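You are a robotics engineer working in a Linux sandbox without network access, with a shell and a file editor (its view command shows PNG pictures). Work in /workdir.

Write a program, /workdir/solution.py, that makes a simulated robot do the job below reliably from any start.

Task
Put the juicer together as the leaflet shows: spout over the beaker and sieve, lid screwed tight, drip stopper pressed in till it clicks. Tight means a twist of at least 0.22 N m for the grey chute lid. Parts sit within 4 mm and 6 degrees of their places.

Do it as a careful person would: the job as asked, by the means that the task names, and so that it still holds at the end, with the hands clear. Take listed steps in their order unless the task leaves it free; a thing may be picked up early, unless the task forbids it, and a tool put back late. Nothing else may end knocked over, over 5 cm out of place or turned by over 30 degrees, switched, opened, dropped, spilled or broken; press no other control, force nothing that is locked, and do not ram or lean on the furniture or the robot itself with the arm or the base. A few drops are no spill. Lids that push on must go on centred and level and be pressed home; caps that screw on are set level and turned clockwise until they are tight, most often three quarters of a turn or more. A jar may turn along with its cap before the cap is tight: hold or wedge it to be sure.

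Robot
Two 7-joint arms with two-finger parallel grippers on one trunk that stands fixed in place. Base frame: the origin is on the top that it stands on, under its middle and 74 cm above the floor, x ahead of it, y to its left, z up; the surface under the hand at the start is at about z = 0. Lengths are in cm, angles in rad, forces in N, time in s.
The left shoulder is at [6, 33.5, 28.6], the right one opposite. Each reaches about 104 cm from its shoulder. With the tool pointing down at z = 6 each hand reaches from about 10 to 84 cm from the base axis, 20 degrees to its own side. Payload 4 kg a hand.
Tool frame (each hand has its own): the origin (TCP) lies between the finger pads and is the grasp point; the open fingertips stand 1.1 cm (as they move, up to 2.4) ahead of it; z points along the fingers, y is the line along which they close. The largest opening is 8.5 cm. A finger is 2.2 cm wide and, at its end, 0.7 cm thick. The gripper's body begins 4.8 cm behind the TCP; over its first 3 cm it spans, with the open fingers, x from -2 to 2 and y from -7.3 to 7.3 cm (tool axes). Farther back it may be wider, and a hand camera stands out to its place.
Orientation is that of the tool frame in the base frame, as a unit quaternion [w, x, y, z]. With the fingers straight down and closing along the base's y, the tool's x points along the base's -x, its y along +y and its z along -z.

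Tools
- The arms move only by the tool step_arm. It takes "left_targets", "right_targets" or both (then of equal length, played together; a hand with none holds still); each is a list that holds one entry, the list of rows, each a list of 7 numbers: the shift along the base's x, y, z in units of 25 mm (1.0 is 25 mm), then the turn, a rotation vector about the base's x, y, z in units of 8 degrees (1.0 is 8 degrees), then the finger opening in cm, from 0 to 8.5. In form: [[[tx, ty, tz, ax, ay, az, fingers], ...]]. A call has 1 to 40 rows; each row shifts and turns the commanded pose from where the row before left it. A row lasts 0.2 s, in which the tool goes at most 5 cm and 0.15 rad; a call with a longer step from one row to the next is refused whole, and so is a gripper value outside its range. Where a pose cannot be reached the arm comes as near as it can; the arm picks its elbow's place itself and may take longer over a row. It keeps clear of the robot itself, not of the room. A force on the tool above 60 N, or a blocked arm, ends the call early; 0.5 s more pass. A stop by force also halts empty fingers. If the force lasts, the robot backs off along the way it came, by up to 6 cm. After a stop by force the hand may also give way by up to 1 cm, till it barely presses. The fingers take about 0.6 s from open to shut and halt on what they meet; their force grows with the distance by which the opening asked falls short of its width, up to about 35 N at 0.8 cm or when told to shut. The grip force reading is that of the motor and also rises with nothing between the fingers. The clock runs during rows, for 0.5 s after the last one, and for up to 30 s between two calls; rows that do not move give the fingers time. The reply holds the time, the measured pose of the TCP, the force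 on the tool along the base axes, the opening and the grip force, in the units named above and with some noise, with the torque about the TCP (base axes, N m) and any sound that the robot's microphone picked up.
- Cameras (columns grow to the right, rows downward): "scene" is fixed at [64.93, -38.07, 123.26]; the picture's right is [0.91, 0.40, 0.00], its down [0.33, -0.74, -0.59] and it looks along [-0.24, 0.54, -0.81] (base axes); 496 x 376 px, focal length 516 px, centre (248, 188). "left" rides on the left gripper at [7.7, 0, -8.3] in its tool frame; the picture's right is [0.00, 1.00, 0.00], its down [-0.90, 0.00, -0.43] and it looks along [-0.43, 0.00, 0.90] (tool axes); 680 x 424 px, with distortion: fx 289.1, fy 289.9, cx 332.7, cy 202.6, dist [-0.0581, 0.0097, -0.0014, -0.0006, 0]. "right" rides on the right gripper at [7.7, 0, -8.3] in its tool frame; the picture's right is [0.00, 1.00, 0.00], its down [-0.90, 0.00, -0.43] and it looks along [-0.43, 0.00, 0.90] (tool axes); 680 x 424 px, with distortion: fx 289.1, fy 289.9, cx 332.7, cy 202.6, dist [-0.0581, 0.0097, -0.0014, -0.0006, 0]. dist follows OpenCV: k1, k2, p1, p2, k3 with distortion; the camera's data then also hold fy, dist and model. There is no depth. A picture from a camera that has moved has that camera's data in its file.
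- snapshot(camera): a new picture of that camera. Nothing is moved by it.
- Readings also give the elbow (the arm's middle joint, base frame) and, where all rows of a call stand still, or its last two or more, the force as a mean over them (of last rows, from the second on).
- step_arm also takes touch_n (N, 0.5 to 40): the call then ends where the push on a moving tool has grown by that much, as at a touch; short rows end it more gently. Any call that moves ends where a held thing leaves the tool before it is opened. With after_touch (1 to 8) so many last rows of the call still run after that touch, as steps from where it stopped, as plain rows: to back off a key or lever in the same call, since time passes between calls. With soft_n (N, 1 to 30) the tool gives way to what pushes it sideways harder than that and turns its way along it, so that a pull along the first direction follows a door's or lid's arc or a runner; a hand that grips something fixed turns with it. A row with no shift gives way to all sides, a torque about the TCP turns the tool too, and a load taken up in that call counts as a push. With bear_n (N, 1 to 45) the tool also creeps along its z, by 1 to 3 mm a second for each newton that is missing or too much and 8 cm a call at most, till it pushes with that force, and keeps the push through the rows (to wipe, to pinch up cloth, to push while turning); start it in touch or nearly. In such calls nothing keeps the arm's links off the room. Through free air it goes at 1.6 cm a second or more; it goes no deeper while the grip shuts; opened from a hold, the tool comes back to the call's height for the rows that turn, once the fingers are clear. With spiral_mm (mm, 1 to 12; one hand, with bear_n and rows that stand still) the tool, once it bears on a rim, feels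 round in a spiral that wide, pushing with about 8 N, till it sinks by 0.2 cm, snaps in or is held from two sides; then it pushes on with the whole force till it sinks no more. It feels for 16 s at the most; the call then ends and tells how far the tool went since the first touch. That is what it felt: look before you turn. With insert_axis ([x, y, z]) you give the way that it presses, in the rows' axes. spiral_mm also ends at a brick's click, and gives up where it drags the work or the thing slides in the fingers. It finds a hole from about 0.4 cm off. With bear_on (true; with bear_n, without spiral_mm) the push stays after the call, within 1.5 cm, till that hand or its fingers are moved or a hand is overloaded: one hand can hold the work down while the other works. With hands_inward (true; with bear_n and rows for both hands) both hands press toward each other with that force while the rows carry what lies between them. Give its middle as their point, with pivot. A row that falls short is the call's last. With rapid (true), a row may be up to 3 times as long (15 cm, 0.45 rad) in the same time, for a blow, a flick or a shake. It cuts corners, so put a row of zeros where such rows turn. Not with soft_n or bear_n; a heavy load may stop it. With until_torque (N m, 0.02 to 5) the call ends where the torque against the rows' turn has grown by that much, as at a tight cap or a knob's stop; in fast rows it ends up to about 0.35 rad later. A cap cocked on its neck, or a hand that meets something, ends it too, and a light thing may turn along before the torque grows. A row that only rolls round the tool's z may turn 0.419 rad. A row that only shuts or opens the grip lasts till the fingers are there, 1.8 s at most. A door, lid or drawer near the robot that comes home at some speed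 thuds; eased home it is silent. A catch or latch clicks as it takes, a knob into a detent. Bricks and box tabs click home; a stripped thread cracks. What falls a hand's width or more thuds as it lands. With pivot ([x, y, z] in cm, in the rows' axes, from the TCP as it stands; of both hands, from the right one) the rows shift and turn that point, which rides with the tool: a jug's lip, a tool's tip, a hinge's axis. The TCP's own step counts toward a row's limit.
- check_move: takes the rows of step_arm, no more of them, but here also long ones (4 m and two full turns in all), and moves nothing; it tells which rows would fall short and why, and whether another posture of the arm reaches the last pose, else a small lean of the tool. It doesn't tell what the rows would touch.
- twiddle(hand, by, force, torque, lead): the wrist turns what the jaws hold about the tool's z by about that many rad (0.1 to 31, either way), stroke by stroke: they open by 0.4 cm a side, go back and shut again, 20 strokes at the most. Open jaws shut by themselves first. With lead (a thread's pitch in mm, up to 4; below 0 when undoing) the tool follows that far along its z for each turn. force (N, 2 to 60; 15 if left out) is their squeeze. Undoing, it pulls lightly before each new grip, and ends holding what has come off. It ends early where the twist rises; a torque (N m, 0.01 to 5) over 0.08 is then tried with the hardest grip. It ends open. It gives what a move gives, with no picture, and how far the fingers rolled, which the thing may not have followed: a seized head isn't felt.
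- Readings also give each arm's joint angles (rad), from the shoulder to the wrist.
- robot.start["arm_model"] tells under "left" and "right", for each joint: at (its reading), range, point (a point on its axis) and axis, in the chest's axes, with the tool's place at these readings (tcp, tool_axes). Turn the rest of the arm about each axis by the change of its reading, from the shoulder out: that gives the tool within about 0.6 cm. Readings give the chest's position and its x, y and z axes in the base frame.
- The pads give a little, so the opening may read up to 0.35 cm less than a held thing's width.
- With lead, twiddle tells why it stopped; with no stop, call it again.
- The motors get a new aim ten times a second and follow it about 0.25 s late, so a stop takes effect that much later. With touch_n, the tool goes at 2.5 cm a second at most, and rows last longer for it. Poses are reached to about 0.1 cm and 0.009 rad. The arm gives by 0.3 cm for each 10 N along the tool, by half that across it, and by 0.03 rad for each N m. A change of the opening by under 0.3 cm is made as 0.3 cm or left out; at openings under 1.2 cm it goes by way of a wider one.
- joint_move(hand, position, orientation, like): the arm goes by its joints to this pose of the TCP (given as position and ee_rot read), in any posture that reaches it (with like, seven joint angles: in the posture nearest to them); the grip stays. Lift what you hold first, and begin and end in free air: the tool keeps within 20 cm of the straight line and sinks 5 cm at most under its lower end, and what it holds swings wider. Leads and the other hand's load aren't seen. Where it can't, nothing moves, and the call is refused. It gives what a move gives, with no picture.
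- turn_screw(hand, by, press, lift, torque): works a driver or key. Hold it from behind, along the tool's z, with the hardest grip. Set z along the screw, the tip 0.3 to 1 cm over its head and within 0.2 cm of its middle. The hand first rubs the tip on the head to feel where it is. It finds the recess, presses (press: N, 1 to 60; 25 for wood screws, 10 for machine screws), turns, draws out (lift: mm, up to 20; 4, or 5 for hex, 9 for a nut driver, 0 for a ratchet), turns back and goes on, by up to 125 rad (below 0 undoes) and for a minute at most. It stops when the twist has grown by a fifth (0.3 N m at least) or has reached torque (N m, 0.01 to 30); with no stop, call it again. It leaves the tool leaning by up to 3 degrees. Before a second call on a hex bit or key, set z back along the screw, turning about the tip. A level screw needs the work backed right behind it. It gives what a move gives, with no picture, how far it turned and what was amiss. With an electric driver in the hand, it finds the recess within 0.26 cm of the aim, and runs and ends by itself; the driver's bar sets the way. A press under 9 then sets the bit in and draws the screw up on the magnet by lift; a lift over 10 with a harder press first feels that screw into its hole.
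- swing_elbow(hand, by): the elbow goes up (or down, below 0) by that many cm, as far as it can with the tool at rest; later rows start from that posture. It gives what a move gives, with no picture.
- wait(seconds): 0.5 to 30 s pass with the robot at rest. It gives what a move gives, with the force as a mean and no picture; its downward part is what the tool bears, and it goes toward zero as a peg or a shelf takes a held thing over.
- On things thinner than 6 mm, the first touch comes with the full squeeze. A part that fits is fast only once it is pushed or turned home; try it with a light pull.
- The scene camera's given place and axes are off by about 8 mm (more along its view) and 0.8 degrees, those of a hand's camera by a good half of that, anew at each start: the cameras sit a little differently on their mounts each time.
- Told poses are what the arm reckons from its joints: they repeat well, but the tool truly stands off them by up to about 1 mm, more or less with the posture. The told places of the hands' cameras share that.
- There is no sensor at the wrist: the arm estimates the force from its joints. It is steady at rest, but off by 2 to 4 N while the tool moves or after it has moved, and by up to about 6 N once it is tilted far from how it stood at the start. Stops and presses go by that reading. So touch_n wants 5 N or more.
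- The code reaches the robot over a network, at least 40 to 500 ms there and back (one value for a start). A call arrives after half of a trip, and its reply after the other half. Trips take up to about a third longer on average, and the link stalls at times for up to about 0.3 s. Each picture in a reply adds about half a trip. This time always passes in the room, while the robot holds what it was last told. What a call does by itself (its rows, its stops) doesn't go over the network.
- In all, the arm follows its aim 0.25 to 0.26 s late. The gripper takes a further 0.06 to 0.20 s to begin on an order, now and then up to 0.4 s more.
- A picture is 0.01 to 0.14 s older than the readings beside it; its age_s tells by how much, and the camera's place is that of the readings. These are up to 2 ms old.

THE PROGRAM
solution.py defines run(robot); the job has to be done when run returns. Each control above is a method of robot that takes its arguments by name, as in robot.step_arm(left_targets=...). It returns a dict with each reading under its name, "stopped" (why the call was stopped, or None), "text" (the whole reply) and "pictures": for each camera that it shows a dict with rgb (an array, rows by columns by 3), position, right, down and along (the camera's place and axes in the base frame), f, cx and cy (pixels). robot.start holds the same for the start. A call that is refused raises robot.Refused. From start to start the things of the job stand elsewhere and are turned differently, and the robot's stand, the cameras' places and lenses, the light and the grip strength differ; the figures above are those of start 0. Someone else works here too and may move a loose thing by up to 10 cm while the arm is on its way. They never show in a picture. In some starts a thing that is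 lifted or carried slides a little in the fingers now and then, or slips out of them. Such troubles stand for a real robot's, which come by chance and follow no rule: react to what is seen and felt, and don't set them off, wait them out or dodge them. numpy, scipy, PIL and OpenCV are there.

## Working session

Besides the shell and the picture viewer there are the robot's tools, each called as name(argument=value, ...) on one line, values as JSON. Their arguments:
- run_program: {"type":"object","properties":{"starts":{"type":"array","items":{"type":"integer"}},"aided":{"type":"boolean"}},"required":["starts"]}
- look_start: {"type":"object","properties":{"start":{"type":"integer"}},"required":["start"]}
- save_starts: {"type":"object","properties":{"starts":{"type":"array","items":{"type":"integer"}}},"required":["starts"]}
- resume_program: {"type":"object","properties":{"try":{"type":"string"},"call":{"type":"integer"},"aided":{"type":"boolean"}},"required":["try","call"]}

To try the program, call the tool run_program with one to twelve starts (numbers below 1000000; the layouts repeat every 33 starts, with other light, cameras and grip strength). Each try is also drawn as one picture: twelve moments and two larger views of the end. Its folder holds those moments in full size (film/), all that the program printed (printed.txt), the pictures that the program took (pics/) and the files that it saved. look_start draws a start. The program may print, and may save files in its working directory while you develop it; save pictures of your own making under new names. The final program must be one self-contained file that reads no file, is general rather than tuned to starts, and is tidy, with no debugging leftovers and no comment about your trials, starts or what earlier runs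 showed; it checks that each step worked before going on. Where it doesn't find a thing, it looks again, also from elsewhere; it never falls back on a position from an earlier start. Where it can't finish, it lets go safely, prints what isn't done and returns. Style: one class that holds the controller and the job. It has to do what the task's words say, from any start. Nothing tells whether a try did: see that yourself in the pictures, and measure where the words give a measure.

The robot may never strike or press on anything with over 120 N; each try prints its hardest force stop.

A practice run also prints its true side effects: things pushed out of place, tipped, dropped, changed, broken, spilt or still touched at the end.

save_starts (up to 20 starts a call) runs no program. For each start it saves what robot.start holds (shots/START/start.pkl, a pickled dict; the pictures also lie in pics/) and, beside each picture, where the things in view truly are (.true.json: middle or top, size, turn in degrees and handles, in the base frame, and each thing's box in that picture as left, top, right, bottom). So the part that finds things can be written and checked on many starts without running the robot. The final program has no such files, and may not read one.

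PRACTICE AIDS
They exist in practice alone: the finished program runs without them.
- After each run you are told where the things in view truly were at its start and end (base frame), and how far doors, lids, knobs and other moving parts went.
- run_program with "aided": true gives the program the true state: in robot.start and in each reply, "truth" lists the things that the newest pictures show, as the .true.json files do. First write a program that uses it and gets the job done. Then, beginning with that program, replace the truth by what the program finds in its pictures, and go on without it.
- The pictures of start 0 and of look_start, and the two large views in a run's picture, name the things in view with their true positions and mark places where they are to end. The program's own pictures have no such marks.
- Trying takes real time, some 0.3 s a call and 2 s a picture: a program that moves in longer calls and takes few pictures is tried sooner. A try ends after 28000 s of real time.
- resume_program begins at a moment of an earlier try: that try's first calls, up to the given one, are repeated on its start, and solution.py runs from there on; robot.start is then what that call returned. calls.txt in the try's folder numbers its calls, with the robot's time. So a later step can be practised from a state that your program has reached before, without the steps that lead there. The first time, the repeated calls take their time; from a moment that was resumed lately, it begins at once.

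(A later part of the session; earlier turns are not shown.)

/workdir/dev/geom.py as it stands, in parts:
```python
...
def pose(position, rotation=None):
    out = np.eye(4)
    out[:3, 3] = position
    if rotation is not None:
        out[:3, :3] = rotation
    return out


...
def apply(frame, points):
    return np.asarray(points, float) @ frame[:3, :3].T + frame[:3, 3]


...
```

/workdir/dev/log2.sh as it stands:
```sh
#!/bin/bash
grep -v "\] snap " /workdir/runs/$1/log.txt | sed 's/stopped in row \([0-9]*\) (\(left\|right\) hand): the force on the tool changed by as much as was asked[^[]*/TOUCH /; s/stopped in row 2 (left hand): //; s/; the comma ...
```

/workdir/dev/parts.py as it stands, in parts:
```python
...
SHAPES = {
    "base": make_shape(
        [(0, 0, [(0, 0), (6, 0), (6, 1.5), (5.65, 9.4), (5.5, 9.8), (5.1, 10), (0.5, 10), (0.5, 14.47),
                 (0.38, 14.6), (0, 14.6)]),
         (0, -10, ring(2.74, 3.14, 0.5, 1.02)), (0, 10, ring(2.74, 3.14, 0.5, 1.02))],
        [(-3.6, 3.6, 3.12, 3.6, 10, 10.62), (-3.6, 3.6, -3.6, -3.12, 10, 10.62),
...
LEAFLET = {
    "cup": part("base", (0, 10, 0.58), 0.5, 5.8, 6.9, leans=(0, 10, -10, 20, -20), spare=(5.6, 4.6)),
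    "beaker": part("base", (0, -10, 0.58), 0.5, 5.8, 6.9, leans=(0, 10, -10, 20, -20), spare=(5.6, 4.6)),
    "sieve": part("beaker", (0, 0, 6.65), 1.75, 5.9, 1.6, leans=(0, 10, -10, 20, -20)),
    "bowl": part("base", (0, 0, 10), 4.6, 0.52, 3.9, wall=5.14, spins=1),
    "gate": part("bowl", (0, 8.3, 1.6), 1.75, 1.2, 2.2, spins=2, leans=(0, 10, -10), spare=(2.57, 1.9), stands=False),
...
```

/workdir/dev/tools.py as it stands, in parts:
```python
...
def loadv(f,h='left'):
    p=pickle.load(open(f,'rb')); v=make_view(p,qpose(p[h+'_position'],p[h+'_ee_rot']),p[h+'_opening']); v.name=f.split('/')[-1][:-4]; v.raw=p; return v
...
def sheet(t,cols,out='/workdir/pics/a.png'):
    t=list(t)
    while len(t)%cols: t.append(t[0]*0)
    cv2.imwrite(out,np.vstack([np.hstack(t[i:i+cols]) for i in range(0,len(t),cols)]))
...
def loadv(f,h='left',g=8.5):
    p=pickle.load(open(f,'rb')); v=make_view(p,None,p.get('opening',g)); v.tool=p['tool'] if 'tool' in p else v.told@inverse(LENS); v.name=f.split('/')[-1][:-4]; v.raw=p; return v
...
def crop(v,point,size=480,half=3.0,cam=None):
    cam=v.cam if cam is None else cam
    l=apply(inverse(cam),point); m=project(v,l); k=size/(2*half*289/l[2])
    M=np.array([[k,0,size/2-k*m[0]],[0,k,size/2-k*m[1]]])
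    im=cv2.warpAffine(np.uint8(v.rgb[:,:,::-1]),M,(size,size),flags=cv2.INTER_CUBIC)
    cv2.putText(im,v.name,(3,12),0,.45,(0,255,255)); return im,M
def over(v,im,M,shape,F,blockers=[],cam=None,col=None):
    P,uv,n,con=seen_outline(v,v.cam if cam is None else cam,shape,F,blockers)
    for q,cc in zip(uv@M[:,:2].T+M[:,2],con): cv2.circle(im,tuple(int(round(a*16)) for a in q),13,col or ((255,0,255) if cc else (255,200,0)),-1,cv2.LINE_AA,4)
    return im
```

```bash
cd /workdir; for s in 113 114 115 116 117 118; do echo "=== $s"; dev/log2.sh 020_start$s 230 | awk '/^stopper plan/{f=1} /^seal plan/{f=0} f' | head -40; done
```

```text
=== 113
stopper plan w 1.7 pen 0.00 take 0.06 [41.16 39.62  4.59] tilt 0 yaw -135 put 2.03 [23.76 26.4  16.96] tilt 0 yaw 136
  [93] 201s l  [41.21, 39.54, 15.52] yaw -134.8 tilt 0.3 F [-0.5, 0.5, -0.3] g 3.26 0.1 j4 2.01 j6 0.81 j7 -0.80  
   fit stopper moved [-0.05 -0.19  0.08] [41.12 39.43  1.11] tilt 0 yaw -135 [0.88]
  [95] 203s l  [41.03, 39.48, 6.97] yaw -135.0 tilt 0.3 F [-0.3, 0.4, -0.5] g 3.26 0.1 j4 2.12 j6 0.53 j7 -0.90  
   fit stopper moved [0.01 0.02 0.12] [41.12 39.44  1.23] tilt 0 yaw -135 [0.86 0.79]
  [97] 205s l {'touch_n': 8} [41.19, 39.46, 4.82] yaw -135.0 tilt 0.3 F [-1.0, 1.2, 0.8] g 3.26 0.0 j4 2.13 j6 0.46 j7 -0.92  
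  [98] 206s l  [41.18, 39.45, 4.83] yaw -134.8 tilt 0.5 F [-0.9, 1.5, 0.4] g 1.6 32.7 j4 2.14 j6 0.45 j7 -0.93  
   grip stopper [-0.02  0.02  0.  ] [-0.1 -0.2 -0. ]  above -12.18 true [0. 0. 0.] tilt 0 err [ 0.06 -0.02  0.03]
  [100] 208s l  [41.21, 39.47, 7.87] yaw -134.8 tilt 0.5 F [0.2, 0.2, -0.3] g 1.6 33.7 j4 2.12 j6 0.55 j7 -0.92  
  [101] 212s l  [23.77, 26.39, 18.75] yaw 135.4 tilt 0.3 F [0.9, 0.5, 1.0] g 1.63 32.7 j4 2.39 j6 0.86 j7 0.63  
   grip stopper [-0.03  0.02 -0.02] [-0.1 -0.  -0. ]  above 1.76 true [-0.1   0.08  0.02] tilt 0 err [ 0.08 -0.07  0.07]
   fit bowl moved [-0.15  0.03  0.  ] [23.53 35.03 10.94] tilt 0 yaw 0 [0.53]
  [103] 215s l {'touch_n': 7} [23.72, 26.28, 17.24] yaw 135.5 tilt 0.9 F [0.9, -1.7, 2.1] g 1.63 33.2 j4 2.43 j6 0.77 j7 0.59 TOUCH 
   grip stopper [-0.    0.01 -0.04] [0.1 0.1 0. ]  above 0.27 true [-0.03  0.1   0.01] tilt 1 err [ 0.06 -0.02  0.08]
  [105] 217s l  [23.73, 26.44, 17.22] yaw 135.5 tilt 0.9 F [0.4, 0.1, -0.2] g 2.45 0.1 j4 2.43 j6 0.78 j7 0.60  ['heard: thud']
  [106] 218s l  [23.66, 26.44, 24.29] yaw 135.5 tilt 1.0 F [-1.6, -0.3, -1.7] g 2.45 0.2 j4 2.26 j6 1.11 j7 0.75  
   fit stopper moved [ 0.3  -0.36  0.07] [23.97 25.92 13.47] tilt 1 yaw 135 [0.59]
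   fit stopper moved [-0.05 -0.38 -0.5 ] [23.62 25.9  13.18] tilt 10 yaw 135 [0.78]
   RESULT stopper False [-0.14 -0.5  -0.23] tilt 10 yaw 135 TRUE@107 [12.4, 29.1, 1.1] yaw 73.0 tilt 109 z [-0.4, 2.7]
>>> stopper: it does not sit right
  [108] 220s l  [23.68, 26.45, 24.26] yaw 135.5 tilt 0.9 F [-1.5, -0.5, -1.9] g 3.23 0.0 j4 2.26 j6 1.11 j7 0.75  
  [109] 221s l  [23.66, 26.43, 32.23] yaw 135.5 tilt 1.0 F [-0.5, 0.2, -1.5] g 3.23 0.1 j4 2.04 j6 1.41 j7 0.79  
  [110] check_move every row is in reach
stopper plan w 1.7 pen 0.55 take 0.64 [24.25 26.26 17.22] tilt 10 yaw -120 put 0.61 [23.76 26.4  17.51] tilt 0 yaw 121
   RESULT stopper False [-0.14 -0.5  -0.23] tilt 10 yaw -120 TRUE@110 [12.4, 29.1, 1.1] yaw 73.0 tilt 109 z [-0.4, 2.7]
  [111] 233s l  [24.3, 26.27, 28.19] yaw -119.6 tilt 10.2 F [1.5, -0.5, 1.8] g 3.23 0.0 j4 2.07 j6 1.41 j7 -0.80  
   fit stopper moved [ 0.06 -0.78 -0.01] [23.68 25.12 13.17] tilt 13 yaw -120 [0.5]
>>> stopper: it is no longer where it was
  [113] 235s l  [24.3, 26.26, 28.2] yaw -119.7 tilt 10.1 F [1.4, -0.5, 1.8] g 4.05 0.0 j4 2.07 j6 1.41 j7 -0.80  
  [114] 236s l  [24.27, 26.26, 35.99] yaw -119.6 tilt 10.0 F [-0.7, -0.8, -1.2] g 4.05 0.0 j4 1.85 j6 1.69 j7 -0.77  
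  [115] 239s l  [23.95, 31.6, 32.17] yaw -91.6 tilt 0.5 F [1.0, -2.1, -0.3] g 8.53 0.1 j4 2.04 j6 1.51 j7 -0.92  
  [117] 243s l  [28.97, 26.26, 32.17] yaw 177.9 tilt 0.4 F [0.4, 0.6, 1.3] g 8.53 0.1 j4 1.94 j6 1.36 j7 0.03  
  [119] 247s l  [23.51, 21.17, 32.19] yaw 88.2 tilt 0.2 F [-1.2, 0.0, 0.7] g 8.53 0.0 j4 1.99 j6 1.39 j7 1.30  
   guesses stopper 5s 0.66 [12.  29.1  0.7] t61 | 0.64 [12.  29.   0.7] t60 | 0.60 [12.5 29.   0.9] t93 | 0.09 [23.6 21.1  2.1] t0 TRUE@120 [12.4, 29.1, 1.1] yaw 73.0 tilt 109 z [-0.4, 2.7]
   guesses stopper 1s 0.66 [23.5 26.3 14. ] t22 | 0.59 [23.4 26.2 13.6] t31 | 0.58 [23.8 26.3 13.8] t27 | 0.27 [23.3 27.1 15.9] t30 TRUE@120 [12.4, 29.1, 1.1] yaw 73.0 tilt 109 z [-0.4, 2.7]
>>> stopper: the hand cannot get at it
  [121] 255s l  [23.51, 21.17, 32.19] yaw 88.3 tilt 0.2 F [-1.1, 0.0, 0.7] g 8.53 0.1 j4 1.99 j6 1.39 j7 1.30  
  [122] 256s l  [23.49, 21.17, 36.01] yaw 88.2 tilt 0.3 F [1.1, -1.3, -0.9] g 8.53 0.1 j4 1.88 j6 1.52 j7 1.32  
  [123] 259s l  [8.28, 16.69, 35.95] yaw 73.6 tilt 0.2 F [-0.2, -0.4, -2.6] g 8.53 0.0 j4 1.95 j6 1.70 j7 1.33  
  [125] 262s l  [19.11, 26.95, 24.18] yaw 163.4 tilt 0.2 F [0.5, 0.4, 0.1] g 8.53 0.1 j4 2.33 j6 1.26 j7 0.59  
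=== 114
stopper plan w 1.7 pen 0.00 take 0.06 [41.1  39.63  4.6 ] tilt 0 yaw -135 put 2.04 [23.72 26.43 16.94] tilt 0 yaw 136
  [127] 272s l  [41.14, 39.6, 15.49] yaw -135.0 tilt 0.3 F [0.2, -1.3, 0.0] g 3.28 0.1 j4 2.02 j6 0.80 j7 -0.73  
   fit stopper moved [-0.07 -0.1   0.06] [41.03 39.53  1.11] tilt 0 yaw -135 [0.87]
  [129] 274s l  [40.99, 39.51, 6.97] yaw -135.1 tilt 0.2 F [0.1, -1.1, 0.7] g 3.28 0.0 j4 2.12 j6 0.52 j7 -0.83  
   fit stopper moved [ 0.04 -0.    0.12] [41.07 39.53  1.23] tilt 0 yaw -135 [0.81 0.79]
  [131] 276s l {'touch_n': 8} [41.07, 39.53, 4.82] yaw -135.0 tilt 0.5 F [0.0, -0.7, -0.1] g 3.28 0.0 j4 2.13 j6 0.46 j7 -0.86  
  [132] 277s l  [41.06, 39.53, 4.8] yaw -135.1 tilt 0.5 F [-0.1, -1.0, -0.1] g 1.55 44.0 j4 2.13 j6 0.46 j7 -0.86  
   grip stopper [-0.02  0.03  0.01] [ 0.  -0.2  0. ]  above -12.16 true [0. 0. 0.] tilt 0 err [0.06 0.02 0.02]
  [134] 279s l  [41.08, 39.51, 7.84] yaw -135.0 tilt 0.5 F [-0.5, -0.9, -1.4] g 1.55 43.6 j4 2.11 j6 0.56 j7 -0.83  
  [135] 283s l  [23.68, 26.43, 18.72] yaw 135.8 tilt 0.3 F [-0.8, -0.4, 0.1] g 1.64 43.9 j4 2.39 j6 0.85 j7 0.58  
   grip stopper [-0.05 -0.    0.01] [-0.  -0.1  0. ]  above 1.75 true [ 0.03  0.09 -0.08] tilt 0 err [ 0.03  0.06 -0.07]
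   fit bowl moved [-0.01 -0.05  0.  ] [23.6  34.98 10.92] tilt 0 yaw 0 [0.52]
  [137] 286s l {'touch_n': 7} [23.75, 26.29, 16.76] yaw 135.1 tilt 0.9 F [-0.6, -2.8, 2.5] g 1.64 43.8 j4 2.44 j6 0.74 j7 0.53  
   grip stopper [ 0.    0.01 -0.02] [ 0.  0. -0.]  above -0.19 true [-0.    0.05 -0.04] tilt 1 err [ 0.06 -0.03 -0.  ]
  [139] 287s l  [23.73, 26.28, 16.78] yaw 135.0 tilt 0.7 F [-0.8, -0.8, -0.9] g 2.44 0.1 j4 2.44 j6 0.75 j7 0.52  
  [140] 289s l  [23.72, 26.41, 23.65] yaw 135.0 tilt 0.8 F [0.2, -0.7, -1.4] g 2.44 0.0 j4 2.28 j6 1.07 j7 0.68  
   fit stopper moved [-0.15  0.28 -0.04] [23.62 26.54 13.35] tilt 0 yaw 135 [0.85]
   fit stopper moved [-0.16  0.29  0.09] [23.61 26.55 13.29] tilt 1 yaw 135 [0.85]
   RESULT stopper True [-0.11  0.11 -0.04] tilt 0 yaw 134 TRUE@141 [23.7, 26.4, 14.7] yaw -13.0 tilt 0 z [13.5, 15.9]
  [142] 292s l  [25.36, 39.89, 20.91] yaw 160.5 tilt 0.2 F [0.1, -1.5, 0.0] g 1.64 0.0 j4 2.31 j6 0.94 j7 0.73  
  [143] 293s l {'touch_n': 8} [25.28, 39.87, 18.01] yaw 161.0 tilt 0.2 F [0.6, -0.4, -0.5] g 1.64 0.0 j4 2.38 j6 0.81 j7 0.70  
  [144] 295s l  [25.27, 39.88, 18.02] yaw 161.0 tilt 0.1 F [0.7, 0.6, -0.3] g 0.53 41.8 j4 2.38 j6 0.81 j7 0.70  
  [145] 296s l {'bear_n': 18, 'bear_on': True} [25.29, 39.95, 17.97] yaw 160.9 tilt 0.3 F [-4.2, 1.8, 19.2] g 0.53 42.0 j4 2.38 j6 0.81 j7 0.72  
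  [146] 300s r  [23.77, 26.5, 21.21] yaw 70.7 tilt 0.2 F [-2.0, 0.3, 0.9] g 0.0 35.4 j4 0.88 j6 1.46 j7 2.88  
  [147] 303s r {'touch_n': 6} [23.8, 26.35, 18.39] yaw 70.7 tilt 0.2 F [-1.9, -0.3, 2.7] g 0.0 34.2 j4 0.95 j6 1.38 j7 2.87 TOUCH 
  [148] 305s r {'bear_n': 20} [23.81, 26.36, 18.29] yaw 70.7 tilt 0.3 F [-2.7, -6.1, 20.1] g 0.0 34.2 j4 0.96 j6 1.38 j7 2.86  
  [149] 307s r {'bear_n': 33} [23.78, 26.33, 18.18] yaw 70.7 tilt 0.5 F [-3.0, -9.9, 32.5] g 0.0 34.1 j4 0.97 j6 1.37 j7 2.86  ['heard: snap']
  [150] 312s r  [34.91, -24.93, 32.78] yaw 0.2 tilt 0.7 F [-1.6, 1.1, 0.9] g 0.0 35.4 j4 1.79 j6 1.36 j7 2.87  
  [151] 312s l  [25.25, 39.88, 17.31] yaw 160.7 tilt 0.3 F [-0.2, 0.2, 0.5] g 1.6 0.1 j4 2.40 j6 0.78 j7 0.70  
  [152] 314s l  [25.26, 39.85, 21.34] yaw 160.8 tilt 0.4 F [0.8, -0.8, -1.1] g 1.6 0.1 j4 2.31 j6 0.95 j7 0.73  
  [153] 316s l  [23.66, 26.41, 23.9] yaw 135.8 tilt 0.4 F [1.0, 0.1, -0.6] g 1.6 0.1 j4 2.26 j6 1.09 j7 0.62  
   fit stopper moved [ 0.05  0.02 -0.11] [23.72 26.5  13.27] tilt 0 yaw 135 [0.78]
   fit stopper moved [ 0.47 -0.38 -0.17] [24.14 26.1  13.22] tilt 22 yaw 135 [0.74]
   RESULT stopper True [-0.    0.07 -0.11] tilt 0 yaw 134 TRUE@154 [23.7, 26.4, 14.6] yaw -13.0 tilt 0 z [13.4, 15.8]
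>>> stopper: in place
=== 115
stopper plan w 1.7 pen 0.00 take 0.06 [41.08 39.51  4.62] tilt 0 yaw -135 put 2.04 [23.68 26.34 16.93] tilt 0 yaw 136
  [93] 225s l  [41.12, 39.53, 15.63] yaw -135.4 tilt 0.1 F [-0.2, -1.2, 0.2] g 3.27 0.0 j4 2.02 j6 0.81 j7 -0.75  
   fit stopper moved [-0.07 -0.12 -0.02] [41.01 39.39  1.06] tilt 0 yaw -135 [0.88]
  [95] 227s l  [40.89, 39.42, 6.85] yaw -135.0 tilt 0.2 F [0.3, -1.6, -0.5] g 3.27 0.0 j4 2.13 j6 0.52 j7 -0.84  
   fit stopper moved [0.02 0.01 0.12] [41.03 39.41  1.17] tilt 0 yaw -135 [0.87 0.78]
  [97] 230s l {'touch_n': 8} [41.16, 39.39, 4.73] yaw -135.0 tilt 0.5 F [0.3, -0.3, -0.8] g 3.27 0.1 j4 2.14 j6 0.44 j7 -0.87  
  [98] 231s l  [41.14, 39.41, 4.76] yaw -135.0 tilt 0.4 F [-0.5, 0.6, -2.3] g 1.59 30.5 j4 2.14 j6 0.44 j7 -0.87  
   grip stopper [-0.01  0.01  0.  ] [ 0.1 -0.1  0. ]  above -12.20 true [0. 0. 0.] tilt 1 err [-0.01 -0.06 -0.03]
  [100] 233s l  [41.11, 39.4, 7.73] yaw -135.0 tilt 0.5 F [-0.5, -0.2, 0.0] g 1.59 30.9 j4 2.12 j6 0.54 j7 -0.84  
  [101] 237s l  [23.73, 26.36, 18.79] yaw 135.8 tilt 0.3 F [-0.1, -1.2, -0.6] g 1.65 30.5 j4 2.39 j6 0.86 j7 0.58  
   grip stopper [0.05 0.04 0.  ] [ 0.  0. -0.]  above 1.82 true [-0.01  0.02  0.03] tilt 1 err [-0.03 -0.05 -0.  ]
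   fit bowl moved [-0.1   0.06  0.01] [23.49 35.   10.91] tilt 0 yaw 0 [0.59]
  [103] 241s l {'touch_n': 7} [23.63, 26.31, 17.33] yaw 135.0 tilt 0.9 F [0.1, -3.1, 2.1] g 1.65 31.2 j4 2.42 j6 0.79 j7 0.59 TOUCH 
   grip stopper [0.08 0.06 0.  ] [ 0.   0.1 -0. ]  above 0.37 true [0.01 0.03 0.07] tilt 0 err [-0.03 -0.06  0.04]
  [105] 244s l  [23.62, 26.41, 17.28] yaw 135.0 tilt 0.6 F [0.7, -0.3, 0.0] g 2.43 0.1 j4 2.43 j6 0.78 j7 0.57  
  [106] 245s l  [23.54, 26.36, 24.27] yaw 135.0 tilt 0.6 F [0.7, -0.2, 0.6] g 2.43 0.1 j4 2.26 j6 1.10 j7 0.70  
   fit stopper moved [ 0.12  0.03 -0.28] [23.69 26.26 13.1 ] tilt 1 yaw 135 [0.63]
   fit stopper moved [ 0.18  0.12 -1.15] [23.75 26.34 12.59] tilt 10 yaw 135 [0.73]
   RESULT stopper True [ 0.01 -0.09 -0.28] tilt 1 yaw 134 TRUE@107 [23.2, 26.6, 15.0] yaw 14.0 tilt 23 z [13.4, 16.6]
  [108] 249s l  [25.3, 39.85, 20.98] yaw 160.7 tilt 0.2 F [-0.5, 0.7, -0.5] g 1.65 0.0 j4 2.31 j6 0.95 j7 0.73  
  [109] 251s l {'touch_n': 8} [25.32, 39.76, 17.92] yaw 160.5 tilt 0.2 F [0.0, 0.1, 0.9] g 1.65 0.1 j4 2.38 j6 0.81 j7 0.71  
  [110] 252s l  [25.32, 39.8, 17.95] yaw 160.5 tilt 0.1 F [-0.8, 1.6, 0.9] g 0.51 28.8 j4 2.38 j6 0.81 j7 0.71  
  [111] 254s l {'bear_n': 18, 'bear_on': True} [25.36, 39.86, 17.9] yaw 160.5 tilt 0.1 F [-5.1, 2.9, 17.4] g 0.51 29.1 j4 2.38 j6 0.81 j7 0.71  
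  [112] 258s r  [23.54, 26.3, 21.07] yaw 70.8 tilt 0.3 F [0.2, 1.1, -1.0] g 0.0 25.3 j4 0.90 j6 1.45 j7 2.88  
  [113] 262s r {'touch_n': 6} [23.76, 26.31, 18.77] yaw 70.4 tilt 0.1 F [-1.1, 0.3, 0.8] g 0.0 25.4 j4 0.95 j6 1.39 j7 2.86 TOUCH 
  [114] 264s r {'bear_n': 20} [23.96, 26.45, 18.67] yaw 70.0 tilt 1.0 F [1.6, -1.4, 19.0] g 0.0 25.1 j4 0.96 j6 1.37 j7 2.85  
  [115] 266s r {'bear_n': 33} [24.52, 26.32, 18.35] yaw 70.2 tilt 1.1 F [7.3, -8.0, 29.1] g 0.0 25.1 j4 0.96 j6 1.36 j7 2.86  
  [116] 268s r {'bear_n': 45} [24.54, 26.14, 18.13] yaw 70.3 tilt 1.1 F [6.0, -16.4, 45.0] g 0.0 24.9 j4 0.98 j6 1.35 j7 2.86  
  [117] 270s r  [24.41, 25.99, 18.19] yaw 70.5 tilt 0.8 F [0.2, -2.0, 2.2] g 0.0 0.0 j4 0.98 j6 1.36 j7 2.86 stopped in row 6 (right hand): the force on the tool passed its limit at 62 N (the readings are from after the stop); the
  [118] 274s r  [35.07, -25.02, 34.87] yaw 0.1 tilt 0.2 F [0.4, 1.7, -0.8] g 0.0 0.1 j4 1.74 j6 1.42 j7 2.89  ['stops so far: 1, the hardest at 62 N']
>>> stopper: the arm was stopped on its way
  [119] 275s l  [25.42, 39.78, 17.96] yaw 160.0 tilt 0.2 F [-0.3, -0.5, 0.8] g 1.41 0.1 j4 2.38 j6 0.81 j7 0.71  ['stops so far: 1, the hardest at 62 N']
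  [120] 277s l  [25.38, 39.73, 26.05] yaw 160.1 tilt 0.3 F [0.0, 0.1, -0.4] g 1.41 0.1 j4 2.19 j6 1.15 j7 0.75  ['stops so far: 1, the hardest at 62 N']
stopper plan w 1.7 pen 0.00 take 0.73 [23.69 26.3  16.93] tilt 0 yaw 120 put 2.04 [23.68 26.34 16.93] tilt 0 yaw 136
   RESULT stopper True [ 0.01 -0.04  0.  ] tilt 0 yaw 119 TRUE@120 [23.6, 26.4, 14.6] yaw 16.0 tilt 0 z [13.4, 15.8]
  [121] 280s l  [23.73, 26.33, 23.88] yaw 135.7 tilt 0.4 F [0.2, -0.7, -0.1] g 1.41 0.0 j4 2.26 j6 1.09 j7 0.65  ['stops so far: 1, the hardest at 62 N']
   fit stopper moved [-0.15  0.12 -0.08] [23.53 26.42 13.29] tilt 0 yaw 120 [0.79]
   fit stopper moved [ 0.28 -0.35 -0.07] [23.96 25.95 13.31] tilt 21 yaw 120 [0.73]
   RESULT stopper True [-0.14  0.08 -0.08] tilt 0 yaw 119 TRUE@122 [23.6, 26.4, 14.6] yaw 16.0 tilt 0 z [13.4, 15.8]
>>> stopper: in place
=== 116
stopper plan w 1.7 pen 0.00 take 0.06 [40.95 39.51  4.76] tilt 0 yaw -135 put 2.05 [23.5 26.4 17. ] tilt 0 yaw 135
  [95] 214s l  [40.98, 39.44, 15.66] yaw -135.3 tilt 0.5 F [-1.4, 0.0, -0.2] g 3.28 0.1 j4 2.01 j6 0.82 j7 -0.78  
   fit stopper moved [-0.07 -0.03 -0.03] [40.88 39.48  1.18] tilt 0 yaw -135 [0.87]
  [97] 216s l  [40.82, 39.54, 7.04] yaw -135.0 tilt 0.1 F [1.5, -0.7, 2.1] g 3.28 0.1 j4 2.13 j6 0.52 j7 -0.88  
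   fit stopper moved [ 0.04 -0.02  0.08] [40.92 39.47  1.26] tilt 0 yaw -135 [0.8  0.83]
  [99] 218s l {'touch_n': 8} [40.96, 39.48, 4.76] yaw -135.0 tilt 0.1 F [0.1, -1.3, 2.1] g 3.28 0.0 j4 2.14 j6 0.45 j7 -0.90  
  [100] 219s l  [40.96, 39.49, 4.77] yaw -135.0 tilt 0.1 F [0.1, -1.5, 2.2] g 1.57 41.0 j4 2.14 j6 0.45 j7 -0.90  
   grip stopper [-0.02 -0.03  0.  ] [-0.  -0.2  0. ]  above -12.19 true [0. 0. 0.] tilt 0 err [-0.11 -0.03  0.06]
  [102] 221s l  [40.9, 39.49, 7.79] yaw -135.0 tilt 0.1 F [2.8, -1.4, 0.0] g 1.57 40.7 j4 2.12 j6 0.55 j7 -0.87  
  [103] 225s l  [23.52, 26.31, 18.79] yaw 135.5 tilt 0.5 F [2.6, -1.8, 0.0] g 1.6 41.0 j4 2.39 j6 0.86 j7 0.62  
   grip stopper [-0.06  0.02 -0.01] [-0.  -0.1 -0. ]  above 1.84 true [-0.06  0.    0.02] tilt 0 err [-0.04  0.1   0.09]
   fit bowl moved [-0.02  0.    0.  ] [23.43 35.01 10.98] tilt 0 yaw 0 [0.52]
  [105] 228s l {'touch_n': 7} [23.57, 26.3, 17.36] yaw 135.0 tilt 0.4 F [2.3, -2.4, 2.2] g 1.63 41.4 j4 2.42 j6 0.79 j7 0.57 TOUCH 
   grip stopper [-0.02  0.02 -0.02] [-0.  0. -0.]  above 0.42 true [-0.02 -0.04 -0.01] tilt 0 err [-0.07  0.06  0.07]
  [107] 231s l  [23.49, 26.4, 17.38] yaw 135.1 tilt 0.4 F [2.9, -1.4, 0.9] g 2.43 0.0 j4 2.43 j6 0.79 j7 0.58  
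  [108] 232s l  [23.46, 26.31, 24.35] yaw 135.0 tilt 0.4 F [0.7, -1.4, -1.1] g 2.43 0.2 j4 2.26 j6 1.11 j7 0.72  
   fit stopper moved [-0.05  0.04  0.01] [23.48 26.4  13.46] tilt 1 yaw 135 [0.76]
   fit stopper moved [ 0.39 -0.36 -0.4 ] [23.92 26.   13.47] tilt 22 yaw 135 [0.77]
   RESULT stopper True [-0.02 -0.01  0.01] tilt 1 yaw 135 TRUE@109 [23.6, 26.3, 14.7] yaw 0.0 tilt 0 z [13.5, 15.9]
  [110] 235s l  [25.18, 39.87, 21.07] yaw 160.7 tilt 0.4 F [3.4, -1.5, -0.2] g 1.63 0.0 j4 2.31 j6 0.95 j7 0.75  
  [111] 238s l {'touch_n': 8} [25.18, 39.88, 18.02] yaw 160.5 tilt 0.3 F [1.3, -0.4, 1.6] g 1.63 0.1 j4 2.38 j6 0.81 j7 0.72  
  [112] 239s l  [25.19, 39.87, 18.04] yaw 160.1 tilt 0.2 F [3.4, -2.2, 2.4] g 0.51 39.1 j4 2.38 j6 0.81 j7 0.73  
  [113] 240s l {'bear_n': 18, 'bear_on': True} [25.22, 39.93, 18.02] yaw 160.0 tilt 0.4 F [-0.3, -1.4, 16.4] g 0.51 39.4 j4 2.38 j6 0.81 j7 0.74  
  [114] 245s r  [23.43, 26.39, 21.24] yaw 70.2 tilt 0.2 F [0.7, -2.3, -0.8] g 0.0 31.6 j4 0.89 j6 1.46 j7 2.88  
  [115] 248s r {'touch_n': 6} [23.59, 26.32, 18.43] yaw 70.2 tilt 0.1 F [1.2, -2.0, 1.1] g 0.0 30.5 j4 0.95 j6 1.39 j7 2.86 TOUCH 
  [116] 250s r {'bear_n': 20} [23.59, 26.29, 18.18] yaw 70.2 tilt 0.2 F [-0.6, -9.0, 18.9] g 0.0 30.2 j4 0.96 j6 1.38 j7 2.86  ['heard: snap']
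  [117] 255s r  [34.96, -24.84, 33.72] yaw 0.1 tilt 0.3 F [-0.5, -1.5, -0.6] g 0.0 31.3 j4 1.77 j6 1.38 j7 2.89  
  [118] 256s l  [25.22, 39.85, 17.38] yaw 160.4 tilt 0.5 F [0.7, 0.5, 1.7] g 1.6 0.0 j4 2.40 j6 0.78 j7 0.70  
  [119] 257s l  [25.21, 39.84, 21.48] yaw 160.4 tilt 0.5 F [0.2, -0.3, -0.6] g 1.6 0.0 j4 2.30 j6 0.96 j7 0.73  
  [120] 260s l  [23.47, 26.46, 23.92] yaw 135.3 tilt 0.4 F [2.1, -1.9, 0.3] g 1.6 0.0 j4 2.26 j6 1.10 j7 0.67  
   fit stopper moved [-0.01  0.13 -0.12] [23.48 26.53 13.33] tilt 0 yaw 135 [0.78]
   fit stopper moved [ 0.39 -0.25 -0.17] [23.88 26.15 13.28] tilt 19 yaw 135 [0.8]
   RESULT stopper True [-0.02  0.12 -0.12] tilt 0 yaw 135 TRUE@121 [23.6, 26.4, 14.6] yaw -4.0 tilt 0 z [13.4, 15.8]
>>> stopper: in place
=== 117
stopper plan w 1.7 pen 0.00 take 0.06 [40.93 39.41  4.78] tilt 0 yaw -135 put 2.05 [23.49 26.33 17.02] tilt 0 yaw 135
  [93] 206s l  [41.03, 39.33, 15.77] yaw -135.3 tilt 0.6 F [0.5, 1.4, 0.6] g 3.27 0.1 j4 2.01 j6 0.81 j7 -0.72  
   fit stopper moved [-0.08  0.04 -0.05] [40.85 39.45  1.18] tilt 0 yaw -135 [0.87]
  [95] 208s l  [40.73, 39.49, 7.09] yaw -135.2 tilt 0.2 F [0.3, 0.1, 0.2] g 3.27 0.0 j4 2.13 j6 0.52 j7 -0.79  
   fit stopper moved [-0.02 -0.01 -0.03] [40.83 39.44  1.16] tilt 0 yaw -135 [0.87 0.83]
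  [97] 211s l {'touch_n': 8} [40.85, 39.46, 4.66] yaw -134.8 tilt 0.1 F [0.1, -0.1, 0.1] g 3.27 0.1 j4 2.15 j6 0.44 j7 -0.81  
  [98] 212s l  [40.84, 39.46, 4.69] yaw -134.7 tilt 0.4 F [0.0, 0.3, 0.0] g 1.55 38.8 j4 2.15 j6 0.43 j7 -0.82  
   grip stopper [-0.02  0.04 -0.  ] [ 0.  -0.2  0. ]  above -12.31 true [0. 0. 0.] tilt 0 err [-0.17 -0.08 -0.04]
  [100] 214s l  [40.85, 39.48, 7.75] yaw -134.7 tilt 0.4 F [-0.9, 0.0, -0.1] g 1.55 38.7 j4 2.13 j6 0.53 j7 -0.80  
  [101] 218s l  [23.58, 26.31, 18.72] yaw 135.5 tilt 0.5 F [-1.1, 0.5, 1.4] g 1.65 39.2 j4 2.40 j6 0.85 j7 0.57  
   grip stopper [ 0.01  0.02 -0.03] [0.1 0.1 0. ]  above 1.75 true [ 0.02 -0.1  -0.07] tilt 0 err [-0.18  0.08 -0.09]
   fit bowl moved [-0.06  0.01  0.  ] [23.39 34.94 11.  ] tilt 0 yaw 1 [0.53]
  [103] 221s l {'touch_n': 7} [23.48, 26.32, 16.71] yaw 135.6 tilt 0.4 F [-1.5, -0.9, 1.5] g 1.65 38.6 j4 2.44 j6 0.75 j7 0.52  
   grip stopper [ 0.02  0.02 -0.02] [0.1 0.1 0. ]  above -0.27 true [ 0.03 -0.1   0.02] tilt 0 err [-0.17  0.09 -0.01]
  [105] 223s l  [23.46, 26.33, 16.58] yaw 135.6 tilt 0.4 F [-0.8, -1.1, 0.0] g 2.44 0.0 j4 2.45 j6 0.74 j7 0.51  
  [106] 225s l  [23.47, 26.37, 23.7] yaw 135.6 tilt 0.6 F [-1.4, 0.6, 1.0] g 2.44 0.1 j4 2.28 j6 1.08 j7 0.66  
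   fit stopper moved [-0.02  0.24 -0.08] [23.4  26.53 13.38] tilt 0 yaw 135 [0.87]
   fit stopper moved [-0.05  0.3   0.03] [23.37 26.59 13.22] tilt 1 yaw 135 [0.94]
   RESULT stopper True [-0.09  0.2  -0.08] tilt 0 yaw 135 TRUE@107 [23.6, 26.4, 14.7] yaw 12.0 tilt 0 z [13.5, 15.9]
  [108] 228s l  [25.13, 39.75, 21.02] yaw 160.5 tilt 0.3 F [-0.8, -0.3, 0.0] g 1.65 0.0 j4 2.32 j6 0.95 j7 0.72  
  [109] 230s l {'touch_n': 8} [25.22, 39.71, 18.01] yaw 160.4 tilt 0.3 F [0.1, 0.6, 0.8] g 1.65 0.2 j4 2.38 j6 0.81 j7 0.69  
  [110] 231s l  [25.23, 39.76, 18.03] yaw 160.2 tilt 0.2 F [-0.2, 1.6, 0.4] g 0.53 37.3 j4 2.38 j6 0.81 j7 0.70  
  [111] 232s l {'bear_n': 18, 'bear_on': True} [25.26, 39.84, 17.99] yaw 160.1 tilt 0.3 F [-4.2, 2.4, 17.6] g 0.53 36.8 j4 2.39 j6 0.81 j7 0.72  
  [112] 237s r  [23.49, 26.33, 21.42] yaw 70.4 tilt 0.2 F [0.2, 0.5, 1.3] g 0.0 28.2 j4 0.90 j6 1.45 j7 2.88  
  [113] 240s r {'touch_n': 6} [23.5, 26.27, 18.32] yaw 69.9 tilt 0.3 F [1.0, -1.1, 5.9] g 0.0 28.9 j4 0.96 j6 1.38 j7 2.86  
  [114] 242s r {'bear_n': 20} [23.48, 26.22, 18.2] yaw 69.9 tilt 0.3 F [-0.1, -5.2, 18.9] g 0.0 28.7 j4 0.97 j6 1.37 j7 2.85  ['heard: snap']
  [115] 246s r  [35.08, -25.01, 33.82] yaw 0.2 tilt 0.5 F [-0.3, 1.4, 1.4] g 0.0 27.7 j4 1.76 j6 1.39 j7 2.90  
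  [116] 247s l  [25.31, 39.75, 17.34] yaw 160.4 tilt 0.2 F [0.1, -0.5, 0.5] g 1.58 0.2 j4 2.40 j6 0.78 j7 0.69  
  [117] 248s l  [25.2, 39.74, 21.41] yaw 160.4 tilt 0.2 F [-0.4, 0.2, 1.5] g 1.58 0.1 j4 2.31 j6 0.96 j7 0.72  
  [118] 251s l  [23.5, 26.32, 23.99] yaw 135.2 tilt 0.1 F [0.6, -0.2, -1.2] g 1.58 0.0 j4 2.26 j6 1.10 j7 0.64  
   fit stopper moved [ 0.08  0.03 -0.14] [23.52 26.46 13.32] tilt 0 yaw 135 [0.75]
   fit stopper moved [ 0.48 -0.35 -0.25] [23.92 26.08 13.22] tilt 21 yaw 135 [0.74]
   RESULT stopper True [ 0.04  0.13 -0.14] tilt 0 yaw 135 TRUE@119 [23.7, 26.4, 14.6] yaw 6.0 tilt 0 z [13.4, 15.8]
>>> stopper: in place
=== 118
stopper plan w 1.7 pen 0.00 take 0.06 [41.07 39.55  4.72] tilt 0 yaw -135 put 2.04 [23.6  26.41 16.97] tilt 0 yaw 135
  [96] 234s l  [41.15, 39.52, 15.73] yaw -135.1 tilt 0.1 F [0.7, 0.3, 0.3] g 3.29 0.2 j4 2.01 j6 0.81 j7 -0.78  
   fit stopper moved [-0.03 -0.08  0.01] [41.04 39.47  1.18] tilt 0 yaw -135 [0.87]
  [98] 236s l  [40.96, 39.49, 7.02] yaw -135.2 tilt 0.1 F [0.5, 0.1, -1.8] g 3.29 0.0 j4 2.12 j6 0.53 j7 -0.87  
   fit stopper moved [0.02 0.01 0.13] [41.06 39.48  1.31] tilt 0 yaw -135 [0.85 0.77]
  [100] 239s l {'touch_n': 8} [41.07, 39.52, 4.84] yaw -134.7 tilt 0.1 F [0.0, -0.2, -1.2] g 3.29 0.1 j4 2.13 j6 0.46 j7 -0.89  
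  [101] 240s l  [41.09, 39.51, 4.87] yaw -134.6 tilt 0.1 F [0.2, -0.2, -0.7] g 1.55 37.3 j4 2.13 j6 0.46 j7 -0.89  
   grip stopper [-0.05  0.06  0.04] [-0.  -0.4 -0. ]  above -12.14 true [0. 0. 0.] tilt 0 err [ 0.07 -0.09  0.07]
  [103] 243s l  [41.05, 39.48, 7.88] yaw -134.6 tilt 0.1 F [1.4, -0.1, -0.4] g 1.55 37.9 j4 2.12 j6 0.55 j7 -0.86  
  [104] 247s l  [23.67, 26.42, 18.8] yaw 135.7 tilt 0.5 F [0.2, -0.3, -0.5] g 1.63 38.0 j4 2.39 j6 0.86 j7 0.61  
   grip stopper [0.06 0.03 0.02] [-0.1 -0.1 -0. ]  above 1.77 true [ 0.09  0.05 -0.07] tilt 0 err [-0.09 -0.03 -0.01]
   fit bowl moved [ 0.  -0.1  0. ] [23.57 34.92 10.95] tilt 0 yaw 0 [0.51]
  [106] 250s l {'touch_n': 7} [23.68, 26.35, 17.4] yaw 135.3 tilt 0.3 F [2.1, 0.0, 0.1] g 1.63 37.4 j4 2.42 j6 0.79 j7 0.56 TOUCH 
   grip stopper [ 0.07 -0.    0.  ] [-0.  0. -0.]  above 0.39 true [-0.03  0.08  0.03] tilt 0 err [ 0.04 -0.08  0.1 ]
  [108] 253s l  [23.69, 26.34, 17.4] yaw 135.3 tilt 0.3 F [2.1, -0.9, 0.0] g 2.44 0.0 j4 2.42 j6 0.79 j7 0.56  
  [109] 254s l  [23.61, 26.34, 24.47] yaw 135.3 tilt 0.6 F [0.7, 0.2, -0.8] g 2.44 0.2 j4 2.25 j6 1.11 j7 0.71  
   fit stopper moved [-0.04  0.16 -0.09] [23.6  26.48 13.32] tilt 1 yaw 135 [0.8]
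   fit stopper moved [ 0.41 -0.26 -0.52] [24.05 26.06 13.28] tilt 21 yaw 135 [0.74]
   RESULT stopper True [-0.    0.07 -0.09] tilt 1 yaw 135 TRUE@110 [23.7, 26.4, 14.7] yaw 0.0 tilt 0 z [13.5, 15.9]
  [111] 258s l  [25.42, 39.89, 20.96] yaw 160.2 tilt 0.3 F [1.3, 0.5, -0.1] g 1.63 0.1 j4 2.31 j6 0.94 j7 0.76  
  [112] 260s l {'touch_n': 8} [25.23, 39.8, 17.98] yaw 160.2 tilt 0.2 F [1.5, 0.5, -0.9] g 1.63 0.0 j4 2.38 j6 0.81 j7 0.71  
  [113] 262s l  [25.25, 39.83, 18.0] yaw 160.2 tilt 0.2 F [1.7, 1.1, -0.5] g 0.52 36.0 j4 2.38 j6 0.81 j7 0.71  
  [114] 264s l {'bear_n': 18, 'bear_on': True} [25.31, 39.9, 17.96] yaw 160.1 tilt 0.1 F [-2.2, 1.6, 16.0] g 0.52 35.3 j4 2.38 j6 0.81 j7 0.72  
  [115] 268s r  [23.67, 26.4, 21.32] yaw 70.4 tilt 0.2 F [-1.6, -0.2, -0.4] g 0.0 31.1 j4 0.89 j6 1.45 j7 2.88  
  [116] 272s r {'touch_n': 6} [23.59, 26.37, 18.42] yaw 70.4 tilt 0.2 F [0.7, -1.1, 1.1] g 0.0 28.2 j4 0.95 j6 1.38 j7 2.86 TOUCH 
  [117] 274s r {'bear_n': 20} [23.55, 26.35, 18.21] yaw 70.3 tilt 0.4 F [-0.3, -6.8, 19.2] g 0.0 27.6 j4 0.97 j6 1.37 j7 2.86  ['heard: snap']
  [118] 279s r  [34.96, -24.81, 33.66] yaw -0.5 tilt 0.5 F [0.2, -0.6, -1.2] g 0.0 30.6 j4 1.77 j6 1.38 j7 2.87  
  [119] 281s l  [25.3, 39.82, 17.25] yaw 160.1 tilt 0.4 F [1.8, -1.7, -0.9] g 1.59 0.1 j4 2.40 j6 0.78 j7 0.69  
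  [120] 282s l  [25.23, 39.8, 21.39] yaw 160.1 tilt 0.4 F [0.9, -0.4, -0.8] g 1.59 0.0 j4 2.30 j6 0.96 j7 0.73  
  [121] 284s l  [23.62, 26.45, 23.91] yaw 135.5 tilt 0.4 F [0.9, 1.0, 0.3] g 1.59 0.1 j4 2.26 j6 1.09 j7 0.68  
   fit stopper moved [-0.03 -0.04 -0.11] [23.57 26.41 13.3 ] tilt 0 yaw 135 [0.77]
   fit stopper moved [ 0.38 -0.41 -0.24] [23.98 26.04 13.17] tilt 22 yaw 135 [0.75]
   RESULT stopper True [-0.04 -0.   -0.11] tilt 0 yaw 135 TRUE@122 [23.6, 26.4, 14.6] yaw 0.0 tilt 0 z [13.4, 15.8]
>>> stopper: in place
```

```bash
cd /workdir; cat > /tmp/a.py <<'E'
exec(open('/workdir/dev/tools.py').read())
T=[]
for r,a,b,c in (('113',102,104,107),('115',102,104,107),('114',136,138,141),('116',104,106,109)):
    for n in (a,b,c):
        v=loadv(f'/workdir/runs/020_start{r}/v{n:03d}.pkl'); W=v.state['where']
        seat=W['bowl']@pose(LEAFLET['stopper'].seat)
        im,M=crop(v,apply(seat,(0,0,1)),380,3.2)
        over(v,im,M,SHAPES['bowl'],W['bowl'],[(SHAPES['stopper'],W['stopper'])] if n!=c else [],col=(0,255,0))
        cv2.putText(im,r,(60,12),0,.45,(0,255,255)); T.append(im)
sheet([T[i*3+j] for j in range(3) for i in range(4)],4)
E
python3 /tmp/a.py
```

```text
(no output)
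```

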